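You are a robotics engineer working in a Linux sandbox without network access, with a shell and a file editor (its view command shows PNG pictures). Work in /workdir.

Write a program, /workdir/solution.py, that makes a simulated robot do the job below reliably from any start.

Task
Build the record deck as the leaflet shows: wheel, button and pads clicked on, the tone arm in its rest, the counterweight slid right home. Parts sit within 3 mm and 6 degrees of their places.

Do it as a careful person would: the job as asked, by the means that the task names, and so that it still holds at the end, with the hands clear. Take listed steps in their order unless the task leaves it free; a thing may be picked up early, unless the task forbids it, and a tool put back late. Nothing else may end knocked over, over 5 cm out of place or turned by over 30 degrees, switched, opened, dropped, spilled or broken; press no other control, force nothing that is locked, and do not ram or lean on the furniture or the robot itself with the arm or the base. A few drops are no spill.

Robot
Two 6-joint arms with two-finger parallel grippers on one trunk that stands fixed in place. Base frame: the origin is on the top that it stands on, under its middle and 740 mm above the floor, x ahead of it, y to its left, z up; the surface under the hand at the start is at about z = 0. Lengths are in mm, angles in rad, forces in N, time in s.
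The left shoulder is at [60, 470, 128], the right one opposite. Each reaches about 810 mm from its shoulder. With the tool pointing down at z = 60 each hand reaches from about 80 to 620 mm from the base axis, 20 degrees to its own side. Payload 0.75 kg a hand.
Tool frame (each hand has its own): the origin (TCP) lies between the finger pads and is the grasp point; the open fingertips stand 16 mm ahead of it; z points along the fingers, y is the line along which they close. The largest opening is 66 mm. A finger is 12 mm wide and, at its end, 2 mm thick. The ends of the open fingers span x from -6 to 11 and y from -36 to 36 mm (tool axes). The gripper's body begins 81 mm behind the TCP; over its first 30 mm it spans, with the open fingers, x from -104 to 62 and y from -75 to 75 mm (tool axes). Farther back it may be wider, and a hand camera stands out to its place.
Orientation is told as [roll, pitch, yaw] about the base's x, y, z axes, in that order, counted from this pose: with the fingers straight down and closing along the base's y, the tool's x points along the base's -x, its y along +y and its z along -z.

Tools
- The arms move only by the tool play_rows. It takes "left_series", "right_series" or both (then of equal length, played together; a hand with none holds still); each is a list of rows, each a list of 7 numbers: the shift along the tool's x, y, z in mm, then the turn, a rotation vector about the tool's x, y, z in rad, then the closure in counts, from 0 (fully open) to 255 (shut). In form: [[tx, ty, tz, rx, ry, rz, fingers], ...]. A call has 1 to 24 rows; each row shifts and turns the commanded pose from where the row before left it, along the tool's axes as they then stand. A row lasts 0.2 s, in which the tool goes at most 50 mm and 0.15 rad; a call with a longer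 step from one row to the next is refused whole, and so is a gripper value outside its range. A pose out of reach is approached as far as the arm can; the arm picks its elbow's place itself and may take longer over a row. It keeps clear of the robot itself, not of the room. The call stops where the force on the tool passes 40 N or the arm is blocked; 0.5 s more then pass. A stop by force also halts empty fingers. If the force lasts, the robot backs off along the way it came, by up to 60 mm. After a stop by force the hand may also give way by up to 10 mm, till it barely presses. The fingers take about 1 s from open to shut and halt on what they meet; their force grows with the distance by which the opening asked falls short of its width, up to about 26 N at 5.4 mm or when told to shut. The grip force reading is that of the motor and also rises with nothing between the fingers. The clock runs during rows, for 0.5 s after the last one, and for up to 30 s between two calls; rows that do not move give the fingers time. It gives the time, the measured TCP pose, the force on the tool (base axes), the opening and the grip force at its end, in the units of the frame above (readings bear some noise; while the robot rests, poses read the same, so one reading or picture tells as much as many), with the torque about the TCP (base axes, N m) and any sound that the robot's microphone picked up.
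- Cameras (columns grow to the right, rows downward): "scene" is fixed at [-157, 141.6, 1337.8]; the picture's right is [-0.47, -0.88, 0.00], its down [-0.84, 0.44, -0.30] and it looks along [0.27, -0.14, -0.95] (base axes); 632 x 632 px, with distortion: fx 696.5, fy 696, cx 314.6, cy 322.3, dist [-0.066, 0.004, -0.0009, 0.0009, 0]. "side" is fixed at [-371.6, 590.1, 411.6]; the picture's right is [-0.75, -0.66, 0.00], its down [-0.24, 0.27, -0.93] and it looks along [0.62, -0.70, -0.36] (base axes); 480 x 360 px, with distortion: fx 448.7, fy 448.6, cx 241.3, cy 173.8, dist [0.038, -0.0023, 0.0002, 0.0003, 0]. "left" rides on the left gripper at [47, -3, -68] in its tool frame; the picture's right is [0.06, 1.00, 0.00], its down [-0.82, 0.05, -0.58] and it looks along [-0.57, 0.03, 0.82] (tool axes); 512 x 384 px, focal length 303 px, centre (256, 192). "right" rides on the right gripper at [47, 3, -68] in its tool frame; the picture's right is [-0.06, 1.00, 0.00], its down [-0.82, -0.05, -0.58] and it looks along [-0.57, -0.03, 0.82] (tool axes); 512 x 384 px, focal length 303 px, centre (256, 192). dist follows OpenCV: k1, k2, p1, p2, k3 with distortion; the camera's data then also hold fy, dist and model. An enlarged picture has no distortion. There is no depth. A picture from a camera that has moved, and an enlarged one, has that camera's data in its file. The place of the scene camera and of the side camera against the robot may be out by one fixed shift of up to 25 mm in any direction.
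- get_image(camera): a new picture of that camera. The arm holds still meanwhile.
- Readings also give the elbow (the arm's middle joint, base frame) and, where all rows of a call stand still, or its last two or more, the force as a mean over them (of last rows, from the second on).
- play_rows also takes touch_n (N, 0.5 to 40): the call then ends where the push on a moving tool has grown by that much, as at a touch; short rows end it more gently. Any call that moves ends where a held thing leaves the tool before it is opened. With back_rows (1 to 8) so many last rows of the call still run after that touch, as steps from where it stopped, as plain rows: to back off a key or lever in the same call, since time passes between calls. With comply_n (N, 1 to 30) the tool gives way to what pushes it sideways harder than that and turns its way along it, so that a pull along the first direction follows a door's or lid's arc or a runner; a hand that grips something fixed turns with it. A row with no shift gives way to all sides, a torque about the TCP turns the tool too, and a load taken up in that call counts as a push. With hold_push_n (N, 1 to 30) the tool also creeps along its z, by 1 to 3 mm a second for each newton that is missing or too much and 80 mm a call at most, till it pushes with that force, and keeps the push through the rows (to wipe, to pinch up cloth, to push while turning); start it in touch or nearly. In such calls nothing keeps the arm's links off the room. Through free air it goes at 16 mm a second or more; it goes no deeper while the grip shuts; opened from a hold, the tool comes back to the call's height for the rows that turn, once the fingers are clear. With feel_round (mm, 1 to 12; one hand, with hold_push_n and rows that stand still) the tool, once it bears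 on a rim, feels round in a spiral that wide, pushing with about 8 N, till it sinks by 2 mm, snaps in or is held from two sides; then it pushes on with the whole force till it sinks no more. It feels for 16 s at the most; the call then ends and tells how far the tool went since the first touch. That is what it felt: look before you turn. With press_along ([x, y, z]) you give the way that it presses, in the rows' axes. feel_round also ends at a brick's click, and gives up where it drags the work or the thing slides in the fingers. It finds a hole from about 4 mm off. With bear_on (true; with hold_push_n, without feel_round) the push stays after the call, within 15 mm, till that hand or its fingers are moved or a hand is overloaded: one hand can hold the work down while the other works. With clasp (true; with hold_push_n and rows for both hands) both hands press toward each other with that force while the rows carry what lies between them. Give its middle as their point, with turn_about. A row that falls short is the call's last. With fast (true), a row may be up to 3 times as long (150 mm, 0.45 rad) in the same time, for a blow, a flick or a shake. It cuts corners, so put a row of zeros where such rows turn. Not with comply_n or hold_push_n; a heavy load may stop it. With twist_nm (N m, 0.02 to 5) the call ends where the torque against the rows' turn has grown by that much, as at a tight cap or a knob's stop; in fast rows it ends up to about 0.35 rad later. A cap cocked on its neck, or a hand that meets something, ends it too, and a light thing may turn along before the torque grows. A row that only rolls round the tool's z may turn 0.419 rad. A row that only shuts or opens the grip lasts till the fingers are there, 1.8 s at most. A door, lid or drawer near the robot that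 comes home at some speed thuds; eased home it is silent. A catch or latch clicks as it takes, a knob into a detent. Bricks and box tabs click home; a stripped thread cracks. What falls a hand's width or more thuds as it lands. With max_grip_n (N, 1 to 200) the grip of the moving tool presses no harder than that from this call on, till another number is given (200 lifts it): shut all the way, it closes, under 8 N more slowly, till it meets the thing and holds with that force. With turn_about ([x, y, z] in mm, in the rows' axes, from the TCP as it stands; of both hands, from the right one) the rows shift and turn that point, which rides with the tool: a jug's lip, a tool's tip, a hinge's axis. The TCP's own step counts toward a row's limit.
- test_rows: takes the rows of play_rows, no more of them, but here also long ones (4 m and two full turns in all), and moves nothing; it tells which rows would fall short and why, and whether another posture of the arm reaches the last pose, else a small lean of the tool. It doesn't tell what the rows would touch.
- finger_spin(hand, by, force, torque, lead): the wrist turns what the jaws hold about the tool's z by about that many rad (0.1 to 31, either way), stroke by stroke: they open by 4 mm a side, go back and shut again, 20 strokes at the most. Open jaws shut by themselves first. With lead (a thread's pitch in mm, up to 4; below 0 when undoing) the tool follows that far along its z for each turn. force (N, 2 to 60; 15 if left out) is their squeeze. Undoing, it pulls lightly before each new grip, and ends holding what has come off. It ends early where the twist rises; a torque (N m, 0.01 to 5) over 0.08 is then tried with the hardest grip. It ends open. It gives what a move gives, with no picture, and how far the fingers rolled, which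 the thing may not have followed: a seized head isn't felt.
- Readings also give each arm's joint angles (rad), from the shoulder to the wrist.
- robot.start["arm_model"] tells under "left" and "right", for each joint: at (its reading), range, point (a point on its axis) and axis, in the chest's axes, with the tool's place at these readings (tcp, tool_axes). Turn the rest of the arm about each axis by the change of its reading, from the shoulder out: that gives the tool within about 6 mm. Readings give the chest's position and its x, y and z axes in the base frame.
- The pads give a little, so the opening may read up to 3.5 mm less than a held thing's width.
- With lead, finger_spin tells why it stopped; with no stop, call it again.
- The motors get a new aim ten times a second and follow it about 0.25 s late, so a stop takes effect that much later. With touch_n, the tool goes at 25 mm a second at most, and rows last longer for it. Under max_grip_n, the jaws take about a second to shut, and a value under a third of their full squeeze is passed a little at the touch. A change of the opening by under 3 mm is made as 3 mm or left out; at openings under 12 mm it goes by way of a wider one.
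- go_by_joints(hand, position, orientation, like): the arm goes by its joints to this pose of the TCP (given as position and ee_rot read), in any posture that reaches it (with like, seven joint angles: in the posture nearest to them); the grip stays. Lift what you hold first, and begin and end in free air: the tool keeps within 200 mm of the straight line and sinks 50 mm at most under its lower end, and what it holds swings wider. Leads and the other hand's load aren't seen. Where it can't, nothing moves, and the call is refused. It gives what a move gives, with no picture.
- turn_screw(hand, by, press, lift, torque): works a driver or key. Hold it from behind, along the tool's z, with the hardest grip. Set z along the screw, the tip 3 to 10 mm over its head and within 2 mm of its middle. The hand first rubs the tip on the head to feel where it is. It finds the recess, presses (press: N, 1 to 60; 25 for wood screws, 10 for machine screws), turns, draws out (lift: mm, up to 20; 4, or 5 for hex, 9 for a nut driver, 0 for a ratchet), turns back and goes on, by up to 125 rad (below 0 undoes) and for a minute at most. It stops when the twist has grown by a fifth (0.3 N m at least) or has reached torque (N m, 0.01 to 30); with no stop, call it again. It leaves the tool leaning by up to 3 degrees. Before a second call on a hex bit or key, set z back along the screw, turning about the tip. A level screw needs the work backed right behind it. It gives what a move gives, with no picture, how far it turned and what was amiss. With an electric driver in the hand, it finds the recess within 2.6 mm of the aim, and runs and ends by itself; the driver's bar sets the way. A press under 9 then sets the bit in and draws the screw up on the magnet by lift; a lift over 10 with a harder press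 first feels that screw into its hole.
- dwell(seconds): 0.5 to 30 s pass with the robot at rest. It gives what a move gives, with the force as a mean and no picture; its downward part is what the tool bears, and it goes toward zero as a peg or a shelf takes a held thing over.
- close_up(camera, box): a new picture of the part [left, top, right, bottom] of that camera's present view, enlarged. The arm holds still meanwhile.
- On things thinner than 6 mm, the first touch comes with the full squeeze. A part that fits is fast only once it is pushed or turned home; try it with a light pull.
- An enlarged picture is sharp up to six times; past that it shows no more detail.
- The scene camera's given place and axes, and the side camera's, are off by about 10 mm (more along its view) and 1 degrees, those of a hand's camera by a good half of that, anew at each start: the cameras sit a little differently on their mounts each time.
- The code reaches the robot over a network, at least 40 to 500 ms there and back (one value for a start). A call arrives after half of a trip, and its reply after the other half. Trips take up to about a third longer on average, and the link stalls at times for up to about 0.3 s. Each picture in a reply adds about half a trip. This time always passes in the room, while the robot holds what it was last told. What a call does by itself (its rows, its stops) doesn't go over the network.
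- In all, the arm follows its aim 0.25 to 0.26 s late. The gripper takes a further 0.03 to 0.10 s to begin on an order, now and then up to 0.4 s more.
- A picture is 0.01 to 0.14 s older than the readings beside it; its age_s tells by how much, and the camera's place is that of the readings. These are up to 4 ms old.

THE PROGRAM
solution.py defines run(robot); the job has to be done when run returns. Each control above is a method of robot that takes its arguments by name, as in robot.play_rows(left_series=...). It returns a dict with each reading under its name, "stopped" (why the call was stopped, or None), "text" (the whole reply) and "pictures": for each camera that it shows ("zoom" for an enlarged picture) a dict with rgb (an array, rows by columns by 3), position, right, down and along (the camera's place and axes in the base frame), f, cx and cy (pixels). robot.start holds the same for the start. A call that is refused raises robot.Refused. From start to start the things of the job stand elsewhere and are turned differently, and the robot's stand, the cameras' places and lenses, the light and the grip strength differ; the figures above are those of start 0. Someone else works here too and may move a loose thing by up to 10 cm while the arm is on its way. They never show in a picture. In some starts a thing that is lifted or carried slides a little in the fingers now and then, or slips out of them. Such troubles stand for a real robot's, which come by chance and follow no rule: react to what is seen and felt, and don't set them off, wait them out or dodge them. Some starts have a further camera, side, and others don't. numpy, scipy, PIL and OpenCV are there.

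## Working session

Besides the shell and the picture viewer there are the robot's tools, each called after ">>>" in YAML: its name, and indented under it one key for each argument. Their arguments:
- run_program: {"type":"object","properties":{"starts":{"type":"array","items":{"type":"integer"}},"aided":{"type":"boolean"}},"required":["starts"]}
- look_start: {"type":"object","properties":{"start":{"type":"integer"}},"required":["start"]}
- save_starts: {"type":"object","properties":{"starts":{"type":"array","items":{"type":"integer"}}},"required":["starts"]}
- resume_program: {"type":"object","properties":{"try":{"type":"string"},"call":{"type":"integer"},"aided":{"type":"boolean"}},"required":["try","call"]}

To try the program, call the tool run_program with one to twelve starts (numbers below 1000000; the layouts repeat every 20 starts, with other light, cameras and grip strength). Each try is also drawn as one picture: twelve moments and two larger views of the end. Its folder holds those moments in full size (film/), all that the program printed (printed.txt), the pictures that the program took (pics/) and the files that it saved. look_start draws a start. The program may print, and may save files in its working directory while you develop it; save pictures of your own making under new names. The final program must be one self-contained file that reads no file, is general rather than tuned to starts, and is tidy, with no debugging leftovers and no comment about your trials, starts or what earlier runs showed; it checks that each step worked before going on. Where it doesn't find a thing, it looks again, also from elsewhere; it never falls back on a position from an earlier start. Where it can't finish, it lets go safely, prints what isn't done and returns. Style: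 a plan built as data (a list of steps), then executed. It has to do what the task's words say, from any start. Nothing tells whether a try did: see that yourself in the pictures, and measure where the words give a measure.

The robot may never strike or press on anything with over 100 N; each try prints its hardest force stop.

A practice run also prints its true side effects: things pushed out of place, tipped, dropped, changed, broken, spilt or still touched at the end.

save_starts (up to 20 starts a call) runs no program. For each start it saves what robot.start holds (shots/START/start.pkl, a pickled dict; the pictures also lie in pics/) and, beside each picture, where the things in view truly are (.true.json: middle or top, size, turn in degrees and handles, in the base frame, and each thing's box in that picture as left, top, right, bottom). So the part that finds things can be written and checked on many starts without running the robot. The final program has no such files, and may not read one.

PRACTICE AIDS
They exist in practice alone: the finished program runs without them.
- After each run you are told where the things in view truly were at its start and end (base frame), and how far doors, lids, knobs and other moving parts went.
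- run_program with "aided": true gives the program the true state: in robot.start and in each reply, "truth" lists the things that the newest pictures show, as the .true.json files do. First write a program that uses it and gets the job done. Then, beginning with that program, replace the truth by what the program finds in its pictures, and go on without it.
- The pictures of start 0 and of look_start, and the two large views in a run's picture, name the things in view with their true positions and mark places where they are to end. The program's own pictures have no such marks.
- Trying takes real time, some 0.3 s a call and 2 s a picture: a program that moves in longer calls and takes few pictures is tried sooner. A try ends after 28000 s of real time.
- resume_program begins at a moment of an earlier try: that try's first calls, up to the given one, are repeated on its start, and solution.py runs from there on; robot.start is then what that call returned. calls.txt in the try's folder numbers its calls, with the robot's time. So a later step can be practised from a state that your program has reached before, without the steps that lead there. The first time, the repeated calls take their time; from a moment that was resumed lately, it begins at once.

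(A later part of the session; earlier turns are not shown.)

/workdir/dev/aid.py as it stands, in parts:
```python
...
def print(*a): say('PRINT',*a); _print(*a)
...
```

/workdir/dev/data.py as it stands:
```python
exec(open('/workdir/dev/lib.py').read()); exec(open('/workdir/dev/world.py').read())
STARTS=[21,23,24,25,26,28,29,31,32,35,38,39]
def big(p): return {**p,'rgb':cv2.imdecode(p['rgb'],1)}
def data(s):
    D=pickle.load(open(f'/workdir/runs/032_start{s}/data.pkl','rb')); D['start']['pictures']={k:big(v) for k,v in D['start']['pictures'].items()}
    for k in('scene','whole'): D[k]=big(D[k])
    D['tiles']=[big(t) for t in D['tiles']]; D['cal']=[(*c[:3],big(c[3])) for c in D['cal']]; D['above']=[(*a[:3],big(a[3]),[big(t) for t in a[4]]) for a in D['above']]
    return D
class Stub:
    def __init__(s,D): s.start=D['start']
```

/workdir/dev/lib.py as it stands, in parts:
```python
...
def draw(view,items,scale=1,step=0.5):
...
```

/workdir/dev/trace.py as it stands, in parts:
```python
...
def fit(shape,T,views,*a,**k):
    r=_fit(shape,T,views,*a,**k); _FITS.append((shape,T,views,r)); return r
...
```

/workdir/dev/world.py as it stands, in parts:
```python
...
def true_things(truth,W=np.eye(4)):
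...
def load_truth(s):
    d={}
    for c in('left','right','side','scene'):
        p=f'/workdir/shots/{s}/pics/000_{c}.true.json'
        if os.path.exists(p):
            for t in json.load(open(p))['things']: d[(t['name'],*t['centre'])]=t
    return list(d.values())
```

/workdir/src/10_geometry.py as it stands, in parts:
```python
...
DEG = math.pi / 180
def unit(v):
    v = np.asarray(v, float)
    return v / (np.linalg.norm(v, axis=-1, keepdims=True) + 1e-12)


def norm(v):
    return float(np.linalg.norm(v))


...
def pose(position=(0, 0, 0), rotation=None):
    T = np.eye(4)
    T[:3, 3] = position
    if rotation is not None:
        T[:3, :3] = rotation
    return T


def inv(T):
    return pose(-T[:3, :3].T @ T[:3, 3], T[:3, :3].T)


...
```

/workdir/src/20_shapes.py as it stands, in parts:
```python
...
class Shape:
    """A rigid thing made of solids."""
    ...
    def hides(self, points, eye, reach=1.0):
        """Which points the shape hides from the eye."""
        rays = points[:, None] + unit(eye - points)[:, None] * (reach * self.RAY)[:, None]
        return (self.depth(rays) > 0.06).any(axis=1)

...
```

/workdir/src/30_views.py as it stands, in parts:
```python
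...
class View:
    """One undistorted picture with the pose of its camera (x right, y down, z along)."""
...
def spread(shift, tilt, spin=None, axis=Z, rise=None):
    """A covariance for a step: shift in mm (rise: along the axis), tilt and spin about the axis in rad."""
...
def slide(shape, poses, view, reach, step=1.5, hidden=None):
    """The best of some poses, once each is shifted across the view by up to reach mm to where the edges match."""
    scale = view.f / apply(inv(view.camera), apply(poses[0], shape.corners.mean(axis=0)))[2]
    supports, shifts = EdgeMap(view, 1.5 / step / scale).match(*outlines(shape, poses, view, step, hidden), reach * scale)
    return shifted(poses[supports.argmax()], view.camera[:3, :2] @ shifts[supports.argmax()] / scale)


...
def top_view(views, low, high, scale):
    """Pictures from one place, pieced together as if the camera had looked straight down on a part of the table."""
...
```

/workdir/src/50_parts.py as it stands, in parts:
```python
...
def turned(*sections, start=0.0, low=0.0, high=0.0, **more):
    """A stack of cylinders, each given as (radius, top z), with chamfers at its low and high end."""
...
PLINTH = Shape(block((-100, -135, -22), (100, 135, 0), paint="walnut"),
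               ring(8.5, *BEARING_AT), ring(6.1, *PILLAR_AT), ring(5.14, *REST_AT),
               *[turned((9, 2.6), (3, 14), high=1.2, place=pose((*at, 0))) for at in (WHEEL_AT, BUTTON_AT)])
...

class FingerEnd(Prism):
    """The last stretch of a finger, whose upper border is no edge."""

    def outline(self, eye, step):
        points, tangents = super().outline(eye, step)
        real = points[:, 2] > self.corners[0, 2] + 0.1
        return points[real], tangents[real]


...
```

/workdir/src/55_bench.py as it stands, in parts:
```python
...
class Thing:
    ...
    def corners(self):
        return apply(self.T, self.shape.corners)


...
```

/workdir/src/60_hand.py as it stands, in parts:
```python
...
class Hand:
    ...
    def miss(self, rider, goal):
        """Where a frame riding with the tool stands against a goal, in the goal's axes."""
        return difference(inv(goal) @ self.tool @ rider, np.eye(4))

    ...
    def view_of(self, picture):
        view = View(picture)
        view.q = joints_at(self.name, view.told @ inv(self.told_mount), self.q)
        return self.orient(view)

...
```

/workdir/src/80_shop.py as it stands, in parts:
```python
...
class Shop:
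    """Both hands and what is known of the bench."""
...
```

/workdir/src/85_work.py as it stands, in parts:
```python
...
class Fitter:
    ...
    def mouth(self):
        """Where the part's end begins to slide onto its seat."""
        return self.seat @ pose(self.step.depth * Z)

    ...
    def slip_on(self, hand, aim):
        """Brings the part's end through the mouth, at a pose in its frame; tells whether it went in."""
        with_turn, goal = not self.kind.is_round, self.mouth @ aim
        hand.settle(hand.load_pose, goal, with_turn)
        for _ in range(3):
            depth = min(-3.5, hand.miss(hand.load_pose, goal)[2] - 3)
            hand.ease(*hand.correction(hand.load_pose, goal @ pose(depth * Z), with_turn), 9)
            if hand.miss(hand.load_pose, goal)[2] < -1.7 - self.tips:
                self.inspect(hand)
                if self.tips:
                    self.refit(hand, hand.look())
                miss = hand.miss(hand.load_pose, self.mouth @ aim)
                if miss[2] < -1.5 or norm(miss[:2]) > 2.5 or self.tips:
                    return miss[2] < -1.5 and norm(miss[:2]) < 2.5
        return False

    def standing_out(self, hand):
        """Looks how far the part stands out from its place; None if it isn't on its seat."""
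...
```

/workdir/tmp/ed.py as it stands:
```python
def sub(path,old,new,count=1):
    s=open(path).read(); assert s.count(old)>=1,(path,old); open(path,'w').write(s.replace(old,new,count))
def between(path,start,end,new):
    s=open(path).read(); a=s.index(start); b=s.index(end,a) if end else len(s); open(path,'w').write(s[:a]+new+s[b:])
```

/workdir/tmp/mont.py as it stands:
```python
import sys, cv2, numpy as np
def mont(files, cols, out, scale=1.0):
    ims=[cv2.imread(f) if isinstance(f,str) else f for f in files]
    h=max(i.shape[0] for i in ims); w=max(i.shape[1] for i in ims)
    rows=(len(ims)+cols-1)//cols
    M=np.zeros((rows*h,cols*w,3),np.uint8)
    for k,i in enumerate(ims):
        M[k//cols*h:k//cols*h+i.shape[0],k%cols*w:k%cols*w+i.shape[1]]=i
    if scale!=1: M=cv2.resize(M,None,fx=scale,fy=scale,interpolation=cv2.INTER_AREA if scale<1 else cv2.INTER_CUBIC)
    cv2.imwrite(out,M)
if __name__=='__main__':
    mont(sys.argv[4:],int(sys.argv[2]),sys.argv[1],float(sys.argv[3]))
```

>>> run_program:
  starts: [0,13,2]
  aided: true

```text
start 0: the program ran to its end; ended at 681 s after 402 calls; force stops 0; side effects: none; picture: runs/035_start0/film.png
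truly, at the start (base frame, mm): brass bearing middle [186.0, -220.0, 24.0], turned -107.0 degrees; platter spindle middle [419.0, -274.0, 45.0], turned -104.0 degrees; spoked platter middle [340.0, 250.0, 31.0], turned -90.0 degrees; arm pillar middle [434.0, -340.0, 44.0], turned 39.0 degrees; arm rest middle [395.0, -235.0, 44.0], turned -90.0 degrees; silver tone arm middle [306.0, -375.0, 30.0], turned -90.0 degrees; counterweight middle [357.0, -269.0, 19.0], turned 109.0 degrees; drive wheel middle [131.0, -294.0, 12.0], turned 165.0 degrees; cream start button middle [322.0, -310.0, 17.0], turned -84.0 degrees; red record pad middle [151.0, 316.0, 10.0], turned 73.0 degrees; red record pad middle [42.0, 289.0, 6.0], turned -117.0 degrees; red record pad middle [204.0, 147.0, 14.0], turned -2.0 degrees; record deck plinth middle [270.0, -30.0, 26.0], turned -90.0 degrees; leaflet middle [562.0, 11.0, 133.0], turned -90.0 degrees; parts board middle [300.0, -310.0, 17.0], turned -90.0 degrees; parts board middle [300.0, 250.0, 14.0], turned -90.0 degrees
truly, at the end (base frame, mm): brass bearing middle [270.0, 5.0, 32.0], turned -105.0 degrees; platter spindle middle [270.0, 5.0, 53.0], turned 11.0 degrees; spoked platter middle [270.0, 5.0, 66.0], turned -93.0 degrees; arm pillar middle [434.0, -340.0, 44.0], turned 39.0 degrees; arm rest middle [395.0, -235.0, 44.0], turned -90.0 degrees; silver tone arm middle [306.0, -375.0, 30.0], turned -90.0 degrees; counterweight middle [357.0, -269.0, 20.0], turned 109.0 degrees; drive wheel middle [131.0, -294.0, 12.0], turned 165.0 degrees; cream start button middle [322.0, -310.0, 17.0], turned -84.0 degrees; red record pad middle [326.0, 2.0, 75.0], turned -78.0 degrees; red record pad middle [240.0, -42.0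, 75.0], turned 52.0 degrees; red record pad middle [244.0, 54.0, 76.0], turned 2.0 degrees; parts board middle [300.0, -310.0, 17.0], turned -90.0 degrees; parts board middle [300.0, 250.0, 14.0], turned -90.0 degrees
pad 1: it isn't on its seat
seated ['bearing', 'spindle', 'platter', 'pad 1', 'pad 2', 'pad 3']

start 13: the program ran to its end; ended at 548 s after 311 calls; force stops 0; side effects: none; picture: runs/035_start13/film.png
truly, at the start (base frame, mm): brass bearing middle [208.0, -161.0, 24.0], turned -78.0 degrees; platter spindle middle [418.0, -245.0, 45.0], turned 21.0 degrees; spoked platter middle [340.0, 300.0, 31.0], turned -90.0 degrees; arm pillar middle [328.0, -165.0, 44.0], turned -56.0 degrees; arm rest middle [402.0, -200.0, 44.0], turned -92.0 degrees; silver tone arm middle [309.0, -337.0, 30.0], turned -92.0 degrees; counterweight middle [341.0, -263.0, 19.0], turned 139.0 degrees; drive wheel middle [138.0, -209.0, 12.0], turned -30.0 degrees; cream start button middle [285.0, -266.0, 17.0], turned -92.0 degrees; red record pad middle [222.0, 314.0, 14.0], turned 32.0 degrees; red record pad middle [165.0, 298.0, 14.0], turned 93.0 degrees; red record pad middle [164.0, 229.0, 14.0], turned -27.0 degrees; record deck plinth middle [270.0, 20.0, 26.0], turned -90.0 degrees; parts board middle [305.0, -272.0, 17.0], turned -92.0 degrees; leaflet middle [564.0, 29.0, 133.0], turned -90.0 degrees; parts board middle [300.0, 300.0, 14.0], turned -90.0 degrees
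truly, at the end (base frame, mm): brass bearing middle [270.0, 55.0, 32.0], turned -73.0 degrees; platter spindle middle [270.0, 55.0, 52.0], turned 17.0 degrees; spoked platter middle [270.0, 55.0, 66.0], turned 28.0 degrees; arm pillar middle [328.0, -165.0, 44.0], turned -56.0 degrees; arm rest middle [402.0, -200.0, 44.0], turned -92.0 degrees; silver tone arm middle [309.0, -337.0, 30.0], turned -92.0 degrees; counterweight middle [341.0, -263.0, 19.0], turned 139.0 degrees; drive wheel middle [138.0, -209.0, 12.0], turned -30.0 degrees; cream start button middle [285.0, -266.0, 17.0], turned -92.0 degrees; red record pad middle [326.0, 54.0, 75.0], turned 62.0 degrees; red record pad middle [240.0, 8.0, 75.0], turned 38.0 degrees; red record pad middle [243.0, 105.0, 75.0], turned -15.0 degrees; parts board middle [300.0, 301.0, 14.0], turned -90.0 degrees; parts board middle [305.0, -272.0, 17.0], turned -92.0 degrees
seated ['bearing', 'spindle', 'platter', 'pad 1', 'pad 2', 'pad 3']

start 2: the program ran to its end; ended at 645 s after 328 calls; force stops 0; side effects: none; picture: runs/035_start2/film.png
truly, at the start (base frame, mm): brass bearing middle [200.0, -160.0, 16.0], turned 125.0 degrees; platter spindle middle [291.0, -144.0, 37.0], turned -46.0 degrees; spoked platter middle [374.0, 287.0, 31.0], turned -91.0 degrees; arm pillar middle [474.0, -246.0, 44.0], turned -102.0 degrees; arm rest middle [445.0, -185.0, 44.0], turned -90.0 degrees; silver tone arm middle [356.0, -325.0, 30.0], turned -90.0 degrees; counterweight middle [409.0, -290.0, 19.0], turned 155.0 degrees; drive wheel middle [237.0, -214.0, 20.0], turned -32.0 degrees; cream start button middle [385.0, -237.0, 17.0], turned 107.0 degrees; red record pad middle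 [236.0, 385.0, 14.0], turned 117.0 degrees; red record pad middle [204.0, 303.0, 14.0], turned 114.0 degrees; red record pad middle [208.0, 229.0, 14.0], turned -114.0 degrees; record deck plinth middle [320.0, 20.0, 26.0], turned -90.0 degrees; parts board middle [350.0, -260.0, 17.0], turned -90.0 degrees; leaflet middle [610.0, 20.0, 133.0], turned -90.0 degrees; parts board middle [334.0, 288.0, 14.0], turned -91.0 degrees
truly, at the end (base frame, mm): brass bearing middle [320.0, 55.0, 32.0], turned 103.0 degrees; platter spindle middle [320.0, 55.0, 52.0], turned -18.0 degrees; spoked platter middle [319.0, 55.0, 66.0], turned 150.0 degrees; arm pillar middle [474.0, -246.0, 44.0], turned -102.0 degrees; arm rest middle [445.0, -185.0, 44.0], turned -90.0 degrees; silver tone arm middle [356.0, -325.0, 30.0], turned -90.0 degrees; counterweight middle [409.0, -290.0, 19.0], turned 155.0 degrees; drive wheel middle [237.0, -214.0, 20.0], turned -32.0 degrees; cream start button middle [385.0, -237.0, 17.0], turned 107.0 degrees; red record pad middle [375.0, 54.0, 75.0], turned 13.0 degrees; red record pad middle [291.0, 6.0, 75.0], turned -148.0 degrees; red record pad middle [291.0, 103.0, 76.0], turned -136.0 degrees; parts board middle [334.0, 288.0, 14.0], turned -91.0 degrees; parts board middle [350.0, -260.0, 17.0], turned -90.0 degrees
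pad 3: it isn't where it was
seated ['bearing', 'spindle', 'platter', 'pad 1', 'pad 2', 'pad 3']
```

```bash
cd /workdir; awk '/== pad 1/,0' runs/035_start0/log.txt | cut -c1-200 | head -75; tail -qn1 runs/035*/log.txt
```

```text
== pad 1 clock 279.7
 confirm #160 s0.67 d(0.2 -0.6 -0.3 -0.1 -0.0 -0.1) v27  
 inspect #165 s0.63 h8 d(-0.1 0.9 -1.1 -0.1 -0.2 0.1) v28 open 19.0 
take #165  left cost 8.3 lean 24 w22 op40 short0 tool(-0.8 0.0 16.3) 
refit #168 s0.85 d(-0.9 -0.7 0.0 -0.0 -0.6 -0.0) v29 rot(-0.0 -0.6 -0.3) 
inspect #171 s0.75 h8 d(0.7 -0.2 -0.4 -0.0 0.8 0.6) v30 open 19.0 
 settle #178  (1.2 -1.1 7.0) (-1.1 0.6 6.3) (0.4 -0.0 7.4) (0.9 -1.0 7.7) (-0.0 0.4 7.2) (0.1 -0.1 7.4) 
 inspect #180 s0.67 h9 d(-0.2 0.1 0.1 -0.1 0.0 0.0) v31 open 20.6 
 refit #181 s0.70 d(0.7 0.3 -0.0 0.0 1.6 0.1) v32 rot(0.0 1.0 -0.2) 
slip_on #181  False (-1.4 0.3 -1.3) F(0.1 1.9 -1.1) 
inspect #183 s0.69 h9 d(-0.0 -0.0 0.0 -0.0 0.0 0.0) v33 open 20.6 
refit #187 s0.77 d(-1.2 -0.4 -0.0 0.3 -1.9 -0.2) v34 rot(0.2 -0.7 -0.4) 
inspect #190 s0.71 h9 d(-0.0 0.0 0.1 -0.0 -0.2 0.0) v35 open 20.6 
 settle #195  (-1.0 0.8 6.7) (-0.4 -0.2 7.0) (-0.2 1.0 7.3) (0.1 -0.3 7.7) 
 inspect #197 s0.68 h9 d(-0.1 0.0 -0.0 -0.0 0.2 0.0) v36 open 20.6 
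 refit #198 s0.73 d(1.6 -0.5 -0.0 0.2 2.3 -0.1) v37 rot(0.4 1.6 -0.5) 
slip_on #198  False (-2.2 0.8 -0.7) F(1.8 -1.3 -0.3) 
inspect #200 s0.69 h9 d(0.0 0.0 0.0 0.0 -0.1 -0.0) v38 open 20.6 
refit #204 s0.85 d(-1.6 0.3 0.0 -0.3 -2.2 -0.0) v39 rot(0.1 -0.6 -0.5) 
inspect #207 s0.71 h9 d(0.0 -0.0 0.0 -0.0 -0.0 -0.0) v40 open 20.6 
 settle #209  (-0.1 -0.3 6.3) 
 inspect #212 s0.67 h9 d(-0.1 -0.0 -0.0 -0.0 0.2 0.0) v41 open 20.6 
 refit #213 s0.75 d(1.2 -0.2 -0.0 -0.2 1.9 0.4) v42 rot(-0.1 1.3 -0.1) 
slip_on #213  True (-1.3 0.2 -0.7) (-0.6 0.3 -1.9) F(0.3 1.9 -0.7) 
settle #216  (0.5 0.0 4.5) (0.4 -0.3 4.8) (0.2 -0.2 5.0) 
let go at (0.2 -0.2 5.0) rot(0.7 -0.2 -0.2) F(-1.2 0.3 -0.8)
 refit #220 s0.84 d(-1.4 -0.3 -0.0 0.5 -0.5 0.2) v43 rot(0.5 -0.5 -0.1) 
standing_out #220 s0.00 d(0.0 0.0 0.0 0.0 0.0 0.0) v44 None 
PRINT pad 1: it isn't on its seat
located pad 1 [326.7   2.6  70. ]
 confirm #227 s0.68 d(-0.1 -0.7 -0.1 0.4 0.6 0.0) v45  
 inspect #232 s0.49 h8 d(0.1 0.3 0.1 1.0 0.2 -0.4) v46 open 20.2 
take #232  left cost 7.3 lean 12 w22 op40 short0 tool(4.8 0.0 9.7) 
refit #235 s0.64 d(1.9 1.3 0.0 -0.5 0.8 -0.1) v47 rot(0.1 0.2 -0.1) 
inspect #238 s0.49 h9 d(-0.0 -0.0 -0.0 0.0 0.1 -0.0) v48 open 20.2 
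 settle #242  (0.6 -0.1 6.5) (-0.4 0.2 6.9) (-0.0 -0.3 7.0) 
 inspect #244 s0.52 h9 d(-0.0 0.0 -0.0 0.0 0.1 -0.0) v49 open 20.2 
 refit #245 s0.69 d(0.9 -0.7 -0.0 0.4 0.6 0.3) v50 rot(0.4 0.8 0.3) 
slip_on #245  True (1.2 -1.5 -4.6) F(-2.1 4.4 -1.9) 
settle #251  (-0.7 -0.0 3.3) (-0.4 -0.6 4.0) (-0.2 -0.7 4.4) (0.9 -0.8 5.0) (0.7 -0.5 5.2) (-0.3 0.3 5.3) 
let go at (-0.3 0.3 5.3) rot(-0.7 1.4 -179.9) F(1.2 -0.5 -0.3)
 refit #255 s0.67 d(-0.1 0.7 0.0 0.1 1.1 -0.8) v51 rot(0.1 1.1 -1.1) 
standing_out #255 s0.72 d(-0.2 0.4 1.0 -0.1 0.3 0.0) v52 1.0 
 approach #258  left cost 2.7 q(-80.6 26.0 82.6 16.9 71.0 125.3) 
 settle #260  (0.5 0.3 6.7) (-0.0 -0.1 7.0) 
 drive #262  (0.3 0.3 2.9) (0.5 -0.7 -2.4) F(0.3 2.9 -1.8) 
  approach #268  right cost 2.1 q(53.2 37.8 60.9 20.7 78.0 95.2) 
  settle #271  (-0.6 0.4 7.4) (-0.3 0.5 7.3) (0.0 0.2 7.3) 
   # 277 play_rows | heard: snap
  drive #277  (-0.1 0.2 20.1) (-0.1 0.3 19.1)5 (0.3 0.9 17.2)8 (0.6 1.0 16.5)10 (1.7 1.1 15.5)14 (2.5 1.4 13.9)17 F(1.2 -1.9 15.0) 
 press #279   
 drive #281   F(0.2 -3.7 2.5) 
 face #287   
press_braced #287   
 refit #289 s0.72 d(-0.6 -0.1 0.0 0.4 -1.8 -2.1) v56 rot(0.5 -0.7 -3.2) 
standing_out #289 s0.69 d(0.2 -0.4 -0.3 0.1 -0.1 0.0) v57 -0.3 
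== pad 2 clock 494.1
 confirm #292 s0.66 d(-0.0 -0.2 1.0 -0.1 -0.0 -0.0) v58  
 inspect #297 s0.58 h8 d(0.2 -0.1 -1.3 0.0 -0.0 1.9) v59 open 19.0 
take #297  left cost 7.9 lean 12 w22 op40 short0 tool(5.3 0.0 17.4) 
refit #300 s0.62 d(-0.2 -0.3 0.0 0.7 0.2 0.1) v60 rot(1.1 -0.5 -3.1) 
inspect #303 s0.57 h9 d(-0.0 -0.3 -0.1 0.0 0.0 0.0) v61 open 19.0 
 settle #305  (-0.1 0.0 7.5) 
 inspect #307 s0.62 h9 d(-0.0 -0.1 0.2 0.0 0.0 0.0) v62 open 20.6 
 refit #308 s0.67 d(-0.1 -0.6 0.0 0.7 -0.7 -0.3) v63 rot(1.8 -1.2 -3.4) 
slip_on #308  True (1.3 0.1 -2.7) F(-2.1 4.1 -0.6) 
settle #314  (-0.4 0.7 3.8) (-0.8 0.3 3.8) (-0.5 0.6 3.8) (0.7 -0.6 4.5) (0.7 -0.2 4.6) (0.2 0.3 4.7) 
let go at (0.2 0.3 4.7) rot(-2.2 1.0 -153.0) F(0.2 -0.8 -0.5)
 refit #318 s0.69 d(-0.1 0.1 0.0 1.5 -0.4 -0.1) v64 rot(1.5 -0.4 -0.4) 
standing_out #318 s0.73 d(-0.1 -0.2 0.6 0.4 0.2 0.0) v65 0.6 
 approach #321  left cost 0.8 q(-45.3 20.8 94.4 -31.2 62.4 -90.0) 
 settle #323  (-0.9 1.0 7.0) (0.3 0.1 6.3) 
 drive #325  (0.3 -0.5 2.7) (-0.1 0.1 -0.7) F(0.7 0.0 0.6) 
  approach #330  right cost 0.1 q(67.8 21.7 85.7 -0.1 69.9 -127.5) 
  settle #331  (-0.1 0.2 7.1) 
calls 402 real 1038.738118171692 cpu 121.30632746
calls 311 real 868.8472051620483 cpu 95.878245887
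calls 328 real 947.6439743041992 cpu 106.043683156
```

```bash
cd /workdir && python3 tmp/mont.py tmp/m.png 3 1 runs/035_start0/v03[12]*.jpg runs/035_start0/v04[34]*.jpg runs/035_start0/v05[35]*.jpg; for s in 13 2; do awk '/== pad 1/,0' runs/035_start$s/log.txt | grep -E "slip_on|let go|standing|drive|PRINT|confirm|rot\(" | cut -c1-170 | head -48; done
```

```text
 confirm #127 s0.75 d(-0.2 -0.4 0.0 0.1 0.1 -0.0) v22  
refit #135 s0.76 d(-0.7 0.7 0.0 -0.3 -0.5 0.1) v24 rot(-0.4 -0.2 0.3) 
 refit #147 s0.83 d(0.1 -0.0 0.0 -0.4 0.9 0.0) v27 rot(-0.8 0.7 0.3) 
slip_on #147  True (-0.1 -0.2 -0.6) (0.2 -0.1 -2.2) F(-2.7 3.0 -1.6) 
let go at (-0.1 0.3 5.8) rot(0.2 0.4 -15.0) F(0.3 -0.6 0.7)
 refit #154 s0.84 d(-0.3 0.0 0.0 -0.7 -0.3 0.3) v28 rot(-0.7 -0.3 0.3) 
standing_out #154 s0.74 d(0.7 -0.1 -0.3 0.1 1.1 -0.0) v29 -0.3 
 drive #166  (0.3 0.4 4.9) (0.3 -0.1 -0.7) F(1.1 2.8 0.6) 
  drive #179  (0.2 0.2 18.4) (-0.2 0.2 17.4)4 (0.1 0.1 15.8)7 (1.1 0.3 14.4)10 F(-0.2 2.1 8.7) 
 drive #182   F(-0.2 -0.8 0.9) 
 refit #189 s0.70 d(1.0 0.4 0.0 -0.0 -0.7 0.9) v33 rot(-0.7 -0.9 1.1) 
standing_out #189 s0.73 d(0.0 -0.2 -0.3 0.4 -0.1 0.0) v34 -0.3 
 confirm #192 s0.75 d(-0.0 -0.2 0.1 0.1 0.1 -0.0) v35  
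refit #200 s0.79 d(-0.1 0.2 0.0 -0.3 -0.4 -0.0) v37 rot(-0.9 -1.2 1.2) 
 refit #212 s0.71 d(-0.2 -0.6 0.0 1.5 -0.2 -0.8) v40 rot(0.5 -1.5 0.3) 
slip_on #212  True (-0.1 0.4 -1.8) F(0.6 -2.6 0.6) 
let go at (-0.2 0.0 5.8) rot(0.8 0.3 16.1) F(-0.5 2.8 -1.2)
 refit #218 s0.80 d(0.1 0.2 0.0 -0.5 -1.2 0.4) v41 rot(-0.5 -1.2 0.4) 
standing_out #218 s0.74 d(-0.1 -0.0 0.2 0.8 0.2 0.0) v42 0.2 
 drive #226  (0.0 -0.5 3.1) (0.1 -0.2 -1.8) F(-1.3 1.0 0.1) 
  drive #237  (0.8 -0.2 18.5) (0.9 -0.0 17.2)3 (1.2 0.2 16.2)6 (1.5 0.1 14.9)10 F(-2.0 -5.4 11.0) 
 drive #241   F(-0.8 1.0 1.1) 
 refit #247 s0.74 d(0.0 -0.7 0.0 -0.2 0.9 0.2) v46 rot(-0.7 -0.3 0.6) 
standing_out #247 s0.78 d(0.3 -0.2 -0.2 -0.0 0.6 -0.0) v47 -0.2 
 confirm #250 s0.65 d(-0.1 -0.4 0.1 -0.2 -0.2 0.0) v48  
refit #258 s0.74 d(0.2 -0.1 0.0 0.0 0.2 0.1) v50 rot(-0.6 -0.2 0.9) 
 refit #267 s0.68 d(-0.4 0.2 0.0 -0.8 -0.6 -0.6) v53 rot(-1.4 -0.7 0.3) 
slip_on #267  True (0.9 0.5 -1.3) (0.0 -0.0 -4.3) F(1.3 -1.0 -0.1) 
let go at (-0.2 -0.1 2.1) rot(1.1 -0.9 -179.3) F(-0.8 0.9 -1.9)
 refit #273 s0.76 d(0.2 -0.4 0.0 -0.3 -0.1 -0.2) v54 rot(-0.3 -0.1 -0.2) 
standing_out #273 s0.61 d(-0.0 0.1 1.0 0.2 -0.1 0.0) v55 1.0 
 drive #281  (0.4 0.1 4.0) (0.0 0.6 0.2) F(2.6 2.0 0.5) 
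  drive #299  (0.8 -0.9 19.4) (1.0 -0.7 17.8)4 (1.6 -0.7 16.9)7 (1.9 -1.0 15.8)10 (2.3 -1.0 15.1)13 (2.9 -1.3 13.7)17 F(-3.6 6.7 18.5) 
 drive #303   F(1.7 2.2 1.9) 
 refit #310 s0.72 d(0.2 0.4 0.0 -0.0 -0.2 -1.5) v59 rot(-0.3 -0.3 -1.8) 
standing_out #310 s0.76 d(0.1 -0.2 -0.3 0.2 0.2 0.0) v60 -0.3 
PRINT seated ['bearing', 'spindle', 'platter', 'pad 1', 'pad 2', 'pad 3']
 confirm #140 s0.76 d(-0.6 0.2 -0.0 0.0 -0.0 0.0) v24  
refit #148 s0.70 d(0.1 -0.1 0.0 -0.4 0.4 -0.2) v26 rot(-0.4 0.3 -0.4) 
 refit #158 s0.78 d(-0.1 0.6 -0.0 0.0 0.3 0.7) v29 rot(-0.4 0.6 0.4) 
slip_on #158  True (0.5 1.1 -1.5) (1.0 1.1 -5.0) F(1.9 -1.6 0.2) 
let go at (0.1 -0.3 1.7) rot(-0.8 1.4 -120.1) F(2.8 -4.5 0.6)
 refit #163 s0.67 d(-0.2 -0.2 -0.0 -0.3 0.2 0.9) v30 rot(-0.3 0.2 0.6) 
standing_out #163 s0.68 d(0.1 -0.3 0.5 0.2 0.3 -0.0) v31 0.5 
 drive #171  (0.3 -0.7 2.5) (0.2 -0.5 0.5) (0.2 0.7 -3.9)2 F(-0.2 -1.1 -0.9) 
  drive #184  (0.6 0.3 21.0) (1.2 -0.2 19.5)4 (1.3 -0.7 17.3)6 (1.4 -0.5 17.2)6 (2.2 -1.1 15.0)11 F(1.2 0.7 9.8) 
 drive #187   F(0.4 1.5 2.2) 
 refit #194 s0.67 d(-0.1 -0.6 0.0 -0.1 -0.7 1.4) v35 rot(-0.4 -0.5 2.0) 
standing_out #194 s0.70 d(-0.1 -0.1 0.1 0.2 -0.1 0.0) v36 0.1 
 confirm #197 s0.72 d(0.3 -0.2 -0.0 0.0 0.0 0.0) v37  
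refit #205 s0.70 d(0.0 0.3 0.0 0.2 -0.6 -0.4) v39 rot(-0.2 -1.0 1.8) 
 refit #218 s0.72 d(-0.3 -1.1 0.0 1.9 -0.8 -1.1) v42 rot(1.7 -1.8 0.7) 
slip_on #218  False (0.6 0.6 -1.5) F(-0.5 -0.2 -0.5) 
refit #224 s0.72 d(0.3 0.9 0.0 -1.4 1.2 -0.2) v44 rot(0.3 -0.5 0.7) 
 refit #233 s0.70 d(0.6 -0.5 -0.0 0.5 0.1 -1.0) v47 rot(0.8 -0.4 -0.3) 
slip_on #233  True (-0.0 -0.0 -2.0) (-0.0 0.1 -6.2) F(-0.4 0.7 -0.6) 
let go at (0.2 -0.1 0.9) rot(1.5 1.2 165.9) F(0.8 -0.9 -1.7)
 refit #240 s0.71 d(0.1 0.2 -0.0 0.5 0.1 0.3) v48 rot(0.5 0.1 0.0) 
standing_out #240 s0.70 d(-0.0 0.0 0.5 0.1 0.1 0.0) v49 0.5 
 drive #246  (0.0 0.8 3.6) (0.3 1.0 -2.4) F(0.3 0.0 -1.1) 
  drive #259  (-0.5 -0.0 19.0) (-0.8 0.1 18.2)4 (-0.2 0.3 16.1)8 (-0.1 0.6 15.7)9 (0.2 0.8 15.0)13 (0.8 1.0 13.5)17 F(-0.2 -0.3 19.1) 
 drive #262   F(-0.3 0.1 1.7) 
 refit #268 s0.70 d(-0.7 -0.3 0.0 -1.0 0.5 0.2) v53 rot(-0.5 0.6 0.2) 
standing_out #268 s0.70 d(-0.2 0.1 -0.4 -0.2 0.0 0.0) v54 -0.4 
 confirm #271 s0.05 d(-7.5 -5.4 -0.3 -0.1 0.0 -0.0) v55  !! it isn't where it was
PRINT pad 3: it isn't where it was
 confirm #278 s0.68 d(-0.6 -0.2 0.0 0.1 0.0 0.0) v56  
refit #286 s0.72 d(-0.1 0.1 0.0 0.0 -0.5 -0.1) v58 rot(-0.3 0.1 0.3) 
 refit #295 s0.68 d(-0.3 0.4 0.0 -1.7 -0.6 0.1) v61 rot(-2.0 -0.5 0.4) 
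slip_on #295  True (0.1 0.2 -1.6) F(0.4 -0.7 -0.7) 
let go at (-0.2 0.2 3.9) rot(-1.0 -0.4 150.5) F(0.8 -2.1 -0.2)
 refit #300 s0.73 d(0.4 -0.2 0.0 -0.7 0.0 0.5) v62 rot(-0.7 0.0 0.2) 
standing_out #300 s0.69 d(-0.2 0.1 0.8 -0.0 0.2 -0.0) v63 0.8 
 drive #307  (0.4 -0.5 3.4) (0.4 -0.6 -1.4) F(1.0 1.3 0.4) 
  drive #317  (0.3 -0.1 17.5) (-0.2 -0.2 16.0)3 (0.1 -0.1 15.7)6 (0.3 0.5 14.3)10 F(-1.4 2.6 12.2) 
 drive #320   F(-2.3 -1.6 0.5) 
 refit #327 s0.71 d(-0.5 -0.3 0.0 1.3 -0.2 -0.4) v67 rot(0.7 -0.2 -0.2) 
standing_out #327 s0.69 d(0.3 -0.0 -0.2 0.2 0.2 0.0) v68 -0.2 
PRINT seated ['bearing', 'spindle', 'platter', 'pad 1', 'pad 2', 'pad 3']
```

View /workdir/tmp/m.png

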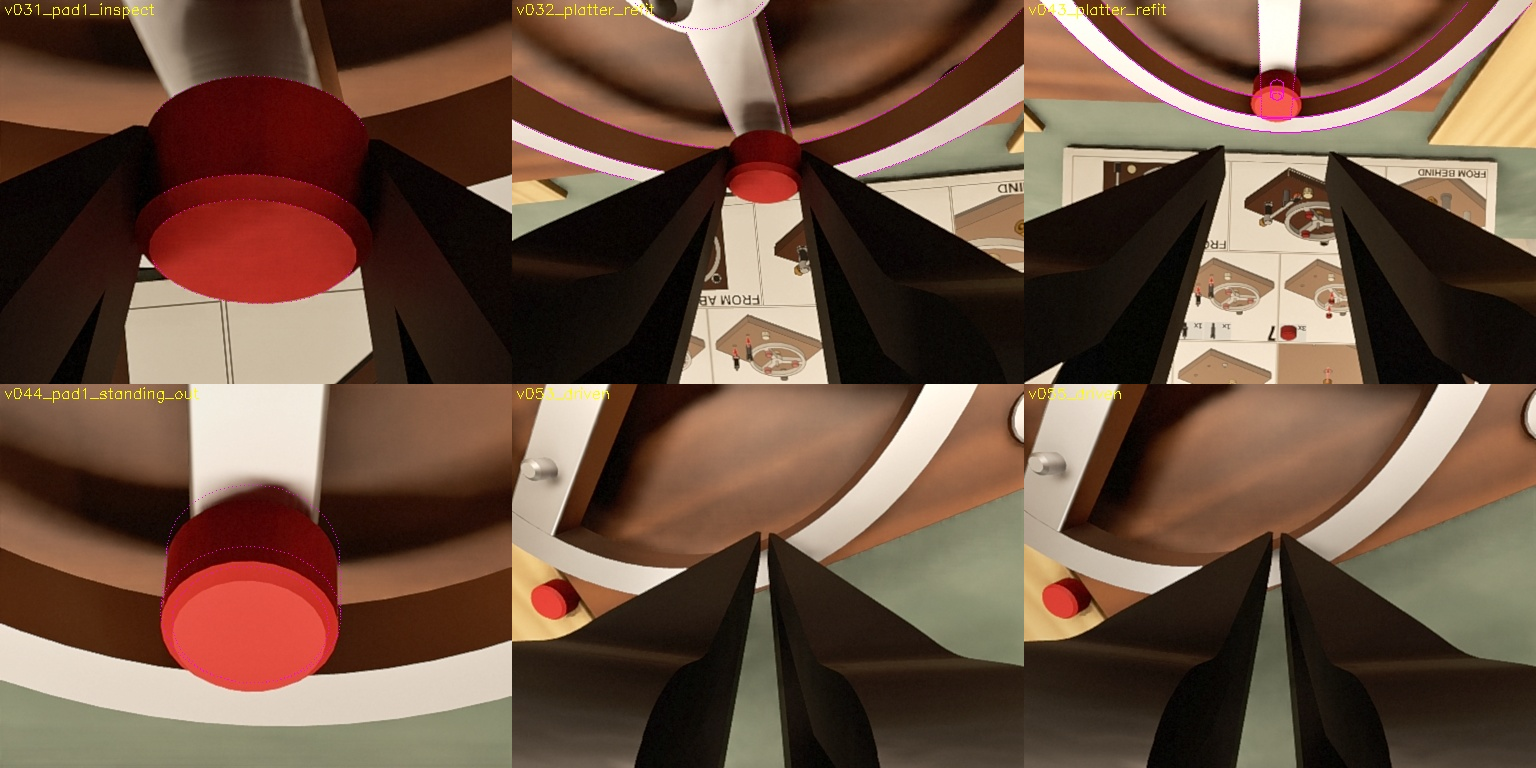

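```bash
cd /workdir && cat > tmp/e.py <<'E'
exec(open('/workdir/tmp/ed.py').read())
sub('src/20_shapes.py','''        rays = points[:, None] + unit(eye - points)[:, None] * (reach * self.RAY)[:, None]
''','''        ways = np.minimum(reach * self.RAY, np.linalg.norm(eye - points, axis=1)[:, None])
        rays = points[:, None] + unit(eye - points)[:, None] * ways[..., None]
''')
sub('src/85_work.py','''                miss = hand.miss(hand.load_pose, self.mouth @ aim)
                if miss[2] < -1.5 or norm(miss[:2]) > 2.5 or self.tips:
                    return miss[2] < -1.5 and norm(miss[:2]) < 2.5
''','''                miss = hand.miss(hand.load_pose, self.mouth @ aim)
                if norm(miss[:2]) > 2.8 or goal[2, 3] - self.mouth[2, 3] > 4:
                    return False
                if miss[2] < -1.5 - self.tips / 2:
                    return True
''')
sub('src/85_work.py','for _ in range(3):\n            depth','for _ in range(3 + self.tips):\n            depth')
E
python3 tmp/e.py; python3 -c "
import cv2
for s in (21,25,39): print(cv2.imread(f'tmp/mo{s}.png').shape)"; python3 tmp/mont.py tmp/m.png 2 0.37 tmp/mo2[1345].png
```

```text
(1240, 2120, 3)
(1240, 2120, 3)
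(1240, 2120, 3)
```

View /workdir/tmp/m.png

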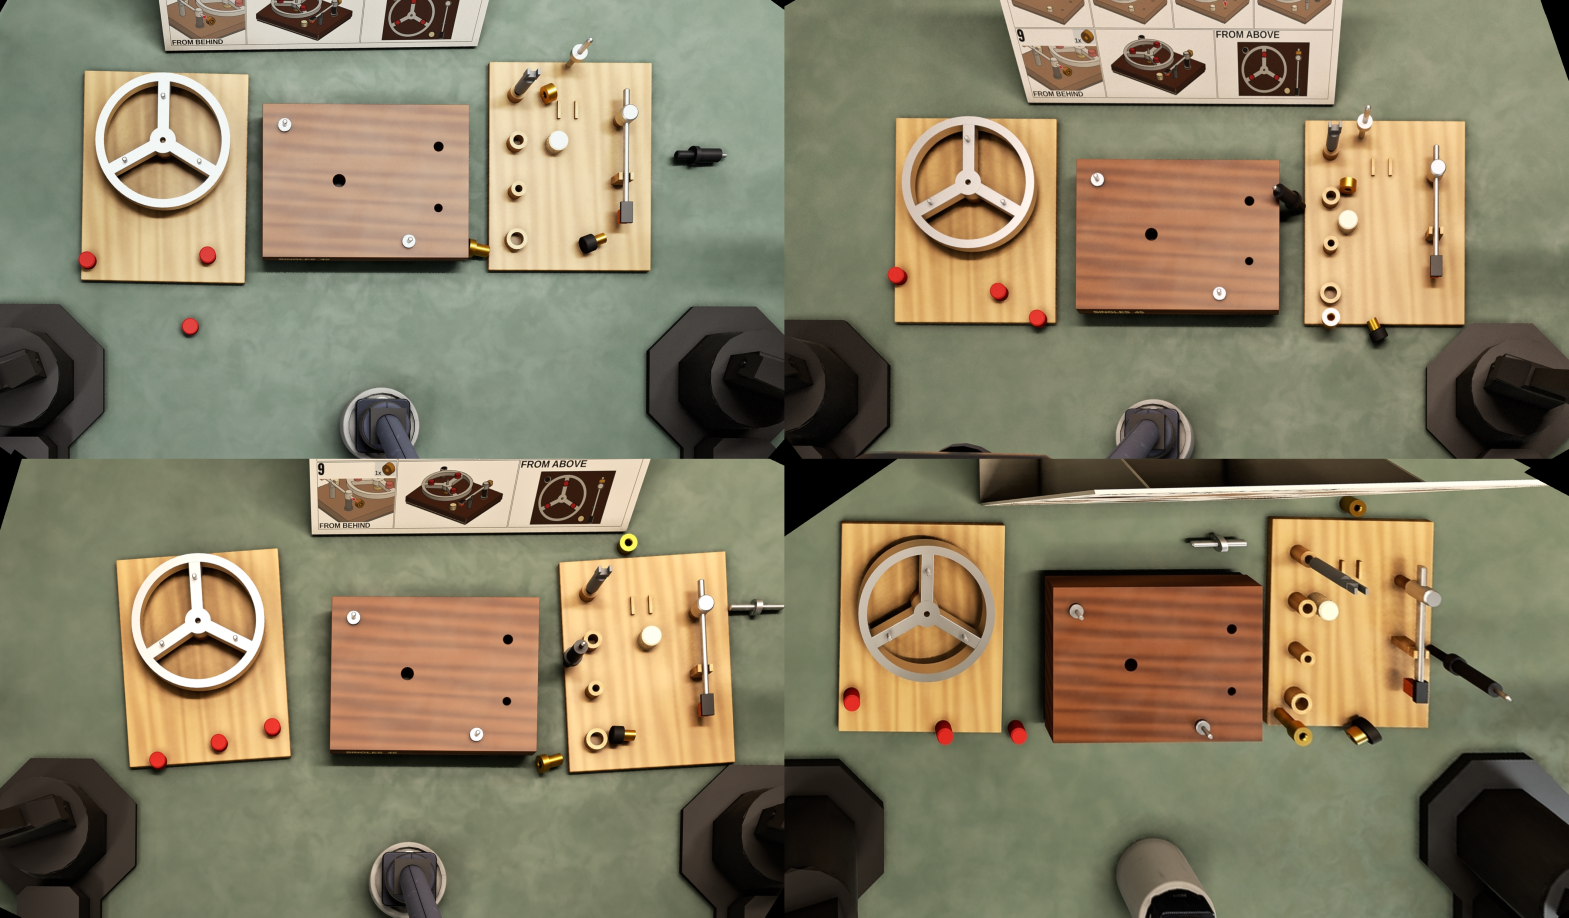

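```bash
cd /workdir && cat >> dev/data.py <<'E'
def setup(s):
    """calibrated shop, dataset, truth things, scene views, hand views"""
    D=data(s); shop=Shop(Stub(D)); fl,P=pickle.load(open(f'/workdir/tmp/cal{s}.pkl','rb'))
    for h,f in zip(shop.hands,fl): h.flaws=f
    tr=D['start']['truth']; p=[t for t in tr if 'plinth' in t['name']][0]['centre']; W=P@inv(pose((p[0],p[1],38)))
    allt={t['name']+str(t['centre']):t for t in load_truth(s%20)}
    D['W']=W; D['P']=P; D['things']=true_things(list(allt.values()),W); D['hv']=[]
    for name,q,op,whole,tl in D['above']:
        h=shop.hands[name=='right']; h.q,h.opening=q,op
        D['hv'].append([h.view_of(t) for t in tl])
    return shop,D
E
cat > tmp/t.py <<'E'
exec(open('/workdir/dev/data.py').read())
fs=[]
for s in(23,25):
    shop,D=setup(s)
    for i,vs in enumerate(D['hv']):
        c=np.array([(170,280),(220,-260),(420,-300)][i]); t=top_view(vs,c-170,c+170,1.5); print(len(vs),vs[0].eye,vs[0].f); cv2.imwrite(f'tmp/a{len(fs)}.png',t.rgb[:,:,::-1]*(1-.5*t.covered[...,None])); fs.append(f'tmp/a{len(fs)}.png')
mont('tmp/m.png',3,1,fs) if 0 else os.system('python3 tmp/mont.py tmp/m.png 3 1 '+' '.join(fs))
E
python3 tmp/t.py
```

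```text
4 [108.892 372.55  305.65 ] 557.7
4 [ 143.723 -345.837  308.253] 555.7
4 [ 312.437 -341.238  309.296] 557.7
4 [102.734 377.373 299.618] 557.7
4 [ 142.546 -345.032  308.711] 556.4
4 [ 313.251 -336.498  307.665] 555.7[ WARN:0@0.756] global loadsave.cpp:1063 imwrite_ Unsupported depth image for selected encoder is fallbacked to CV_8U.
```

View /workdir/tmp/m.png

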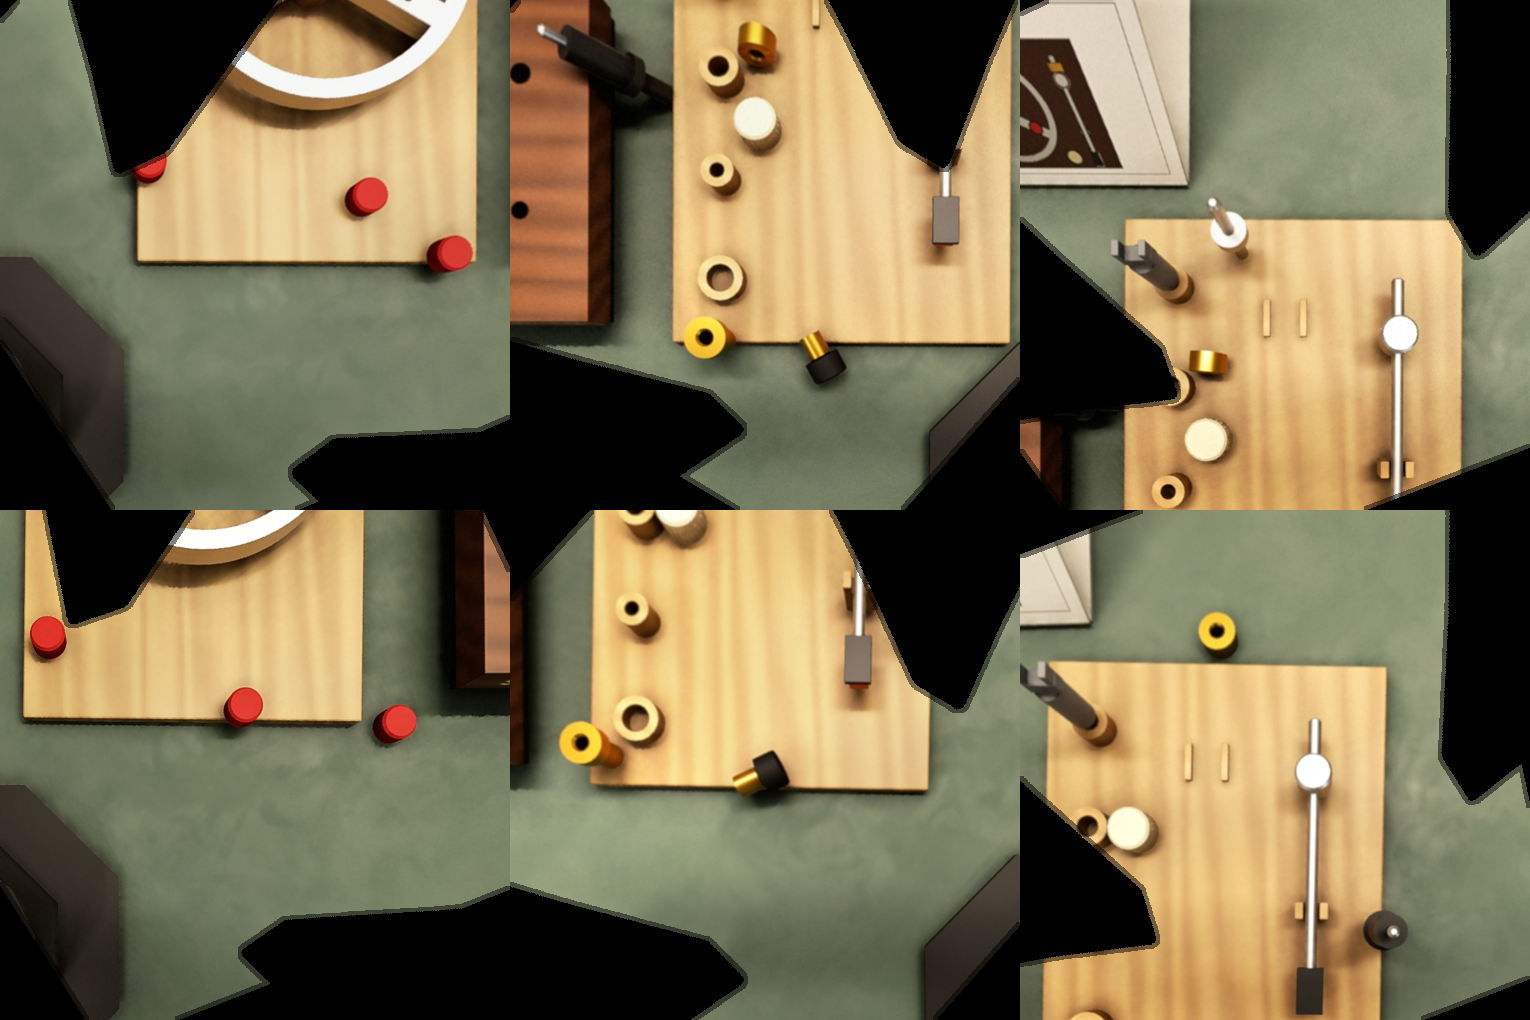

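```bash
cd /workdir
cat > tmp/e.py <<'E'
exec(open('/workdir/tmp/ed.py').read())
sub('src/50_parts.py','''

class FingerEnd(''','''POST = Shape(turned((52, 15), (34, 600)))
ARM_BASE = Shape(turned((105, 25), (78, 175)))


class Ramp(Prism):
    """A prism that rises along x; its pieces are slices, so that a relief shows the slope."""

    def pieces(self):
        front, back = self.corners[[0, 1, 4, 5]], self.corners[[2, 3, 6, 7]]
        cuts = np.linspace(front, back, 33)
        return (np.vstack(pair) for pair in zip(cuts, cuts[1:]))


def leaflet(w=210,x0=-97,z0=6,x1=87,z1=265):
    return Shape(Ramp([(x, y, z) for low in (1, 0) for x, top in ((x0, z0), (x1, z1)) for y in (-w, w) for z in [0 if low else top]]))


LEAFLET = leaflet()


class FingerEnd(''')
E
python3 tmp/e.py; cat > tmp/t.py <<'E'
exec(open('/workdir/dev/data.py').read())
items=[]; ims=[]
for s in (21,23,24,25,35,39):
    shop,D=setup(s); vs=[]
    for name,q,op,pic in D['cal']:
        h=shop.hands[name=='right']; h.q,h.opening=q,op; vs.append(h.view_of(pic))
    w=View(D['whole']); T=D['things']['leaflet'].T
    P=slide(PLINTH,[D['P']],w,70,3); P=fit(PLINTH,P,[w],spread(20,1.2*DEG),6,2,about=w.eye).T; w.camera=D['P']@inv(P)@w.camera
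    ims.append(cv2.resize(draw(w,[(LEAFLET,T)],1,2),(512,512)))
    if s in(21,23): ims+=[np.pad(draw(v,[(LEAFLET,T)],1,1),((0,128),(0,0),(0,0))) for v in (vs[3],)]
for i,im in enumerate(ims): cv2.imwrite(f'tmp/a{i}.png',im)
os.system('python3 tmp/mont.py tmp/m.png 3 1 '+' '.join(f'tmp/a{i}.png' for i in range(6)))
E
python3 tmp/t.py
```

```text
(no output)
```

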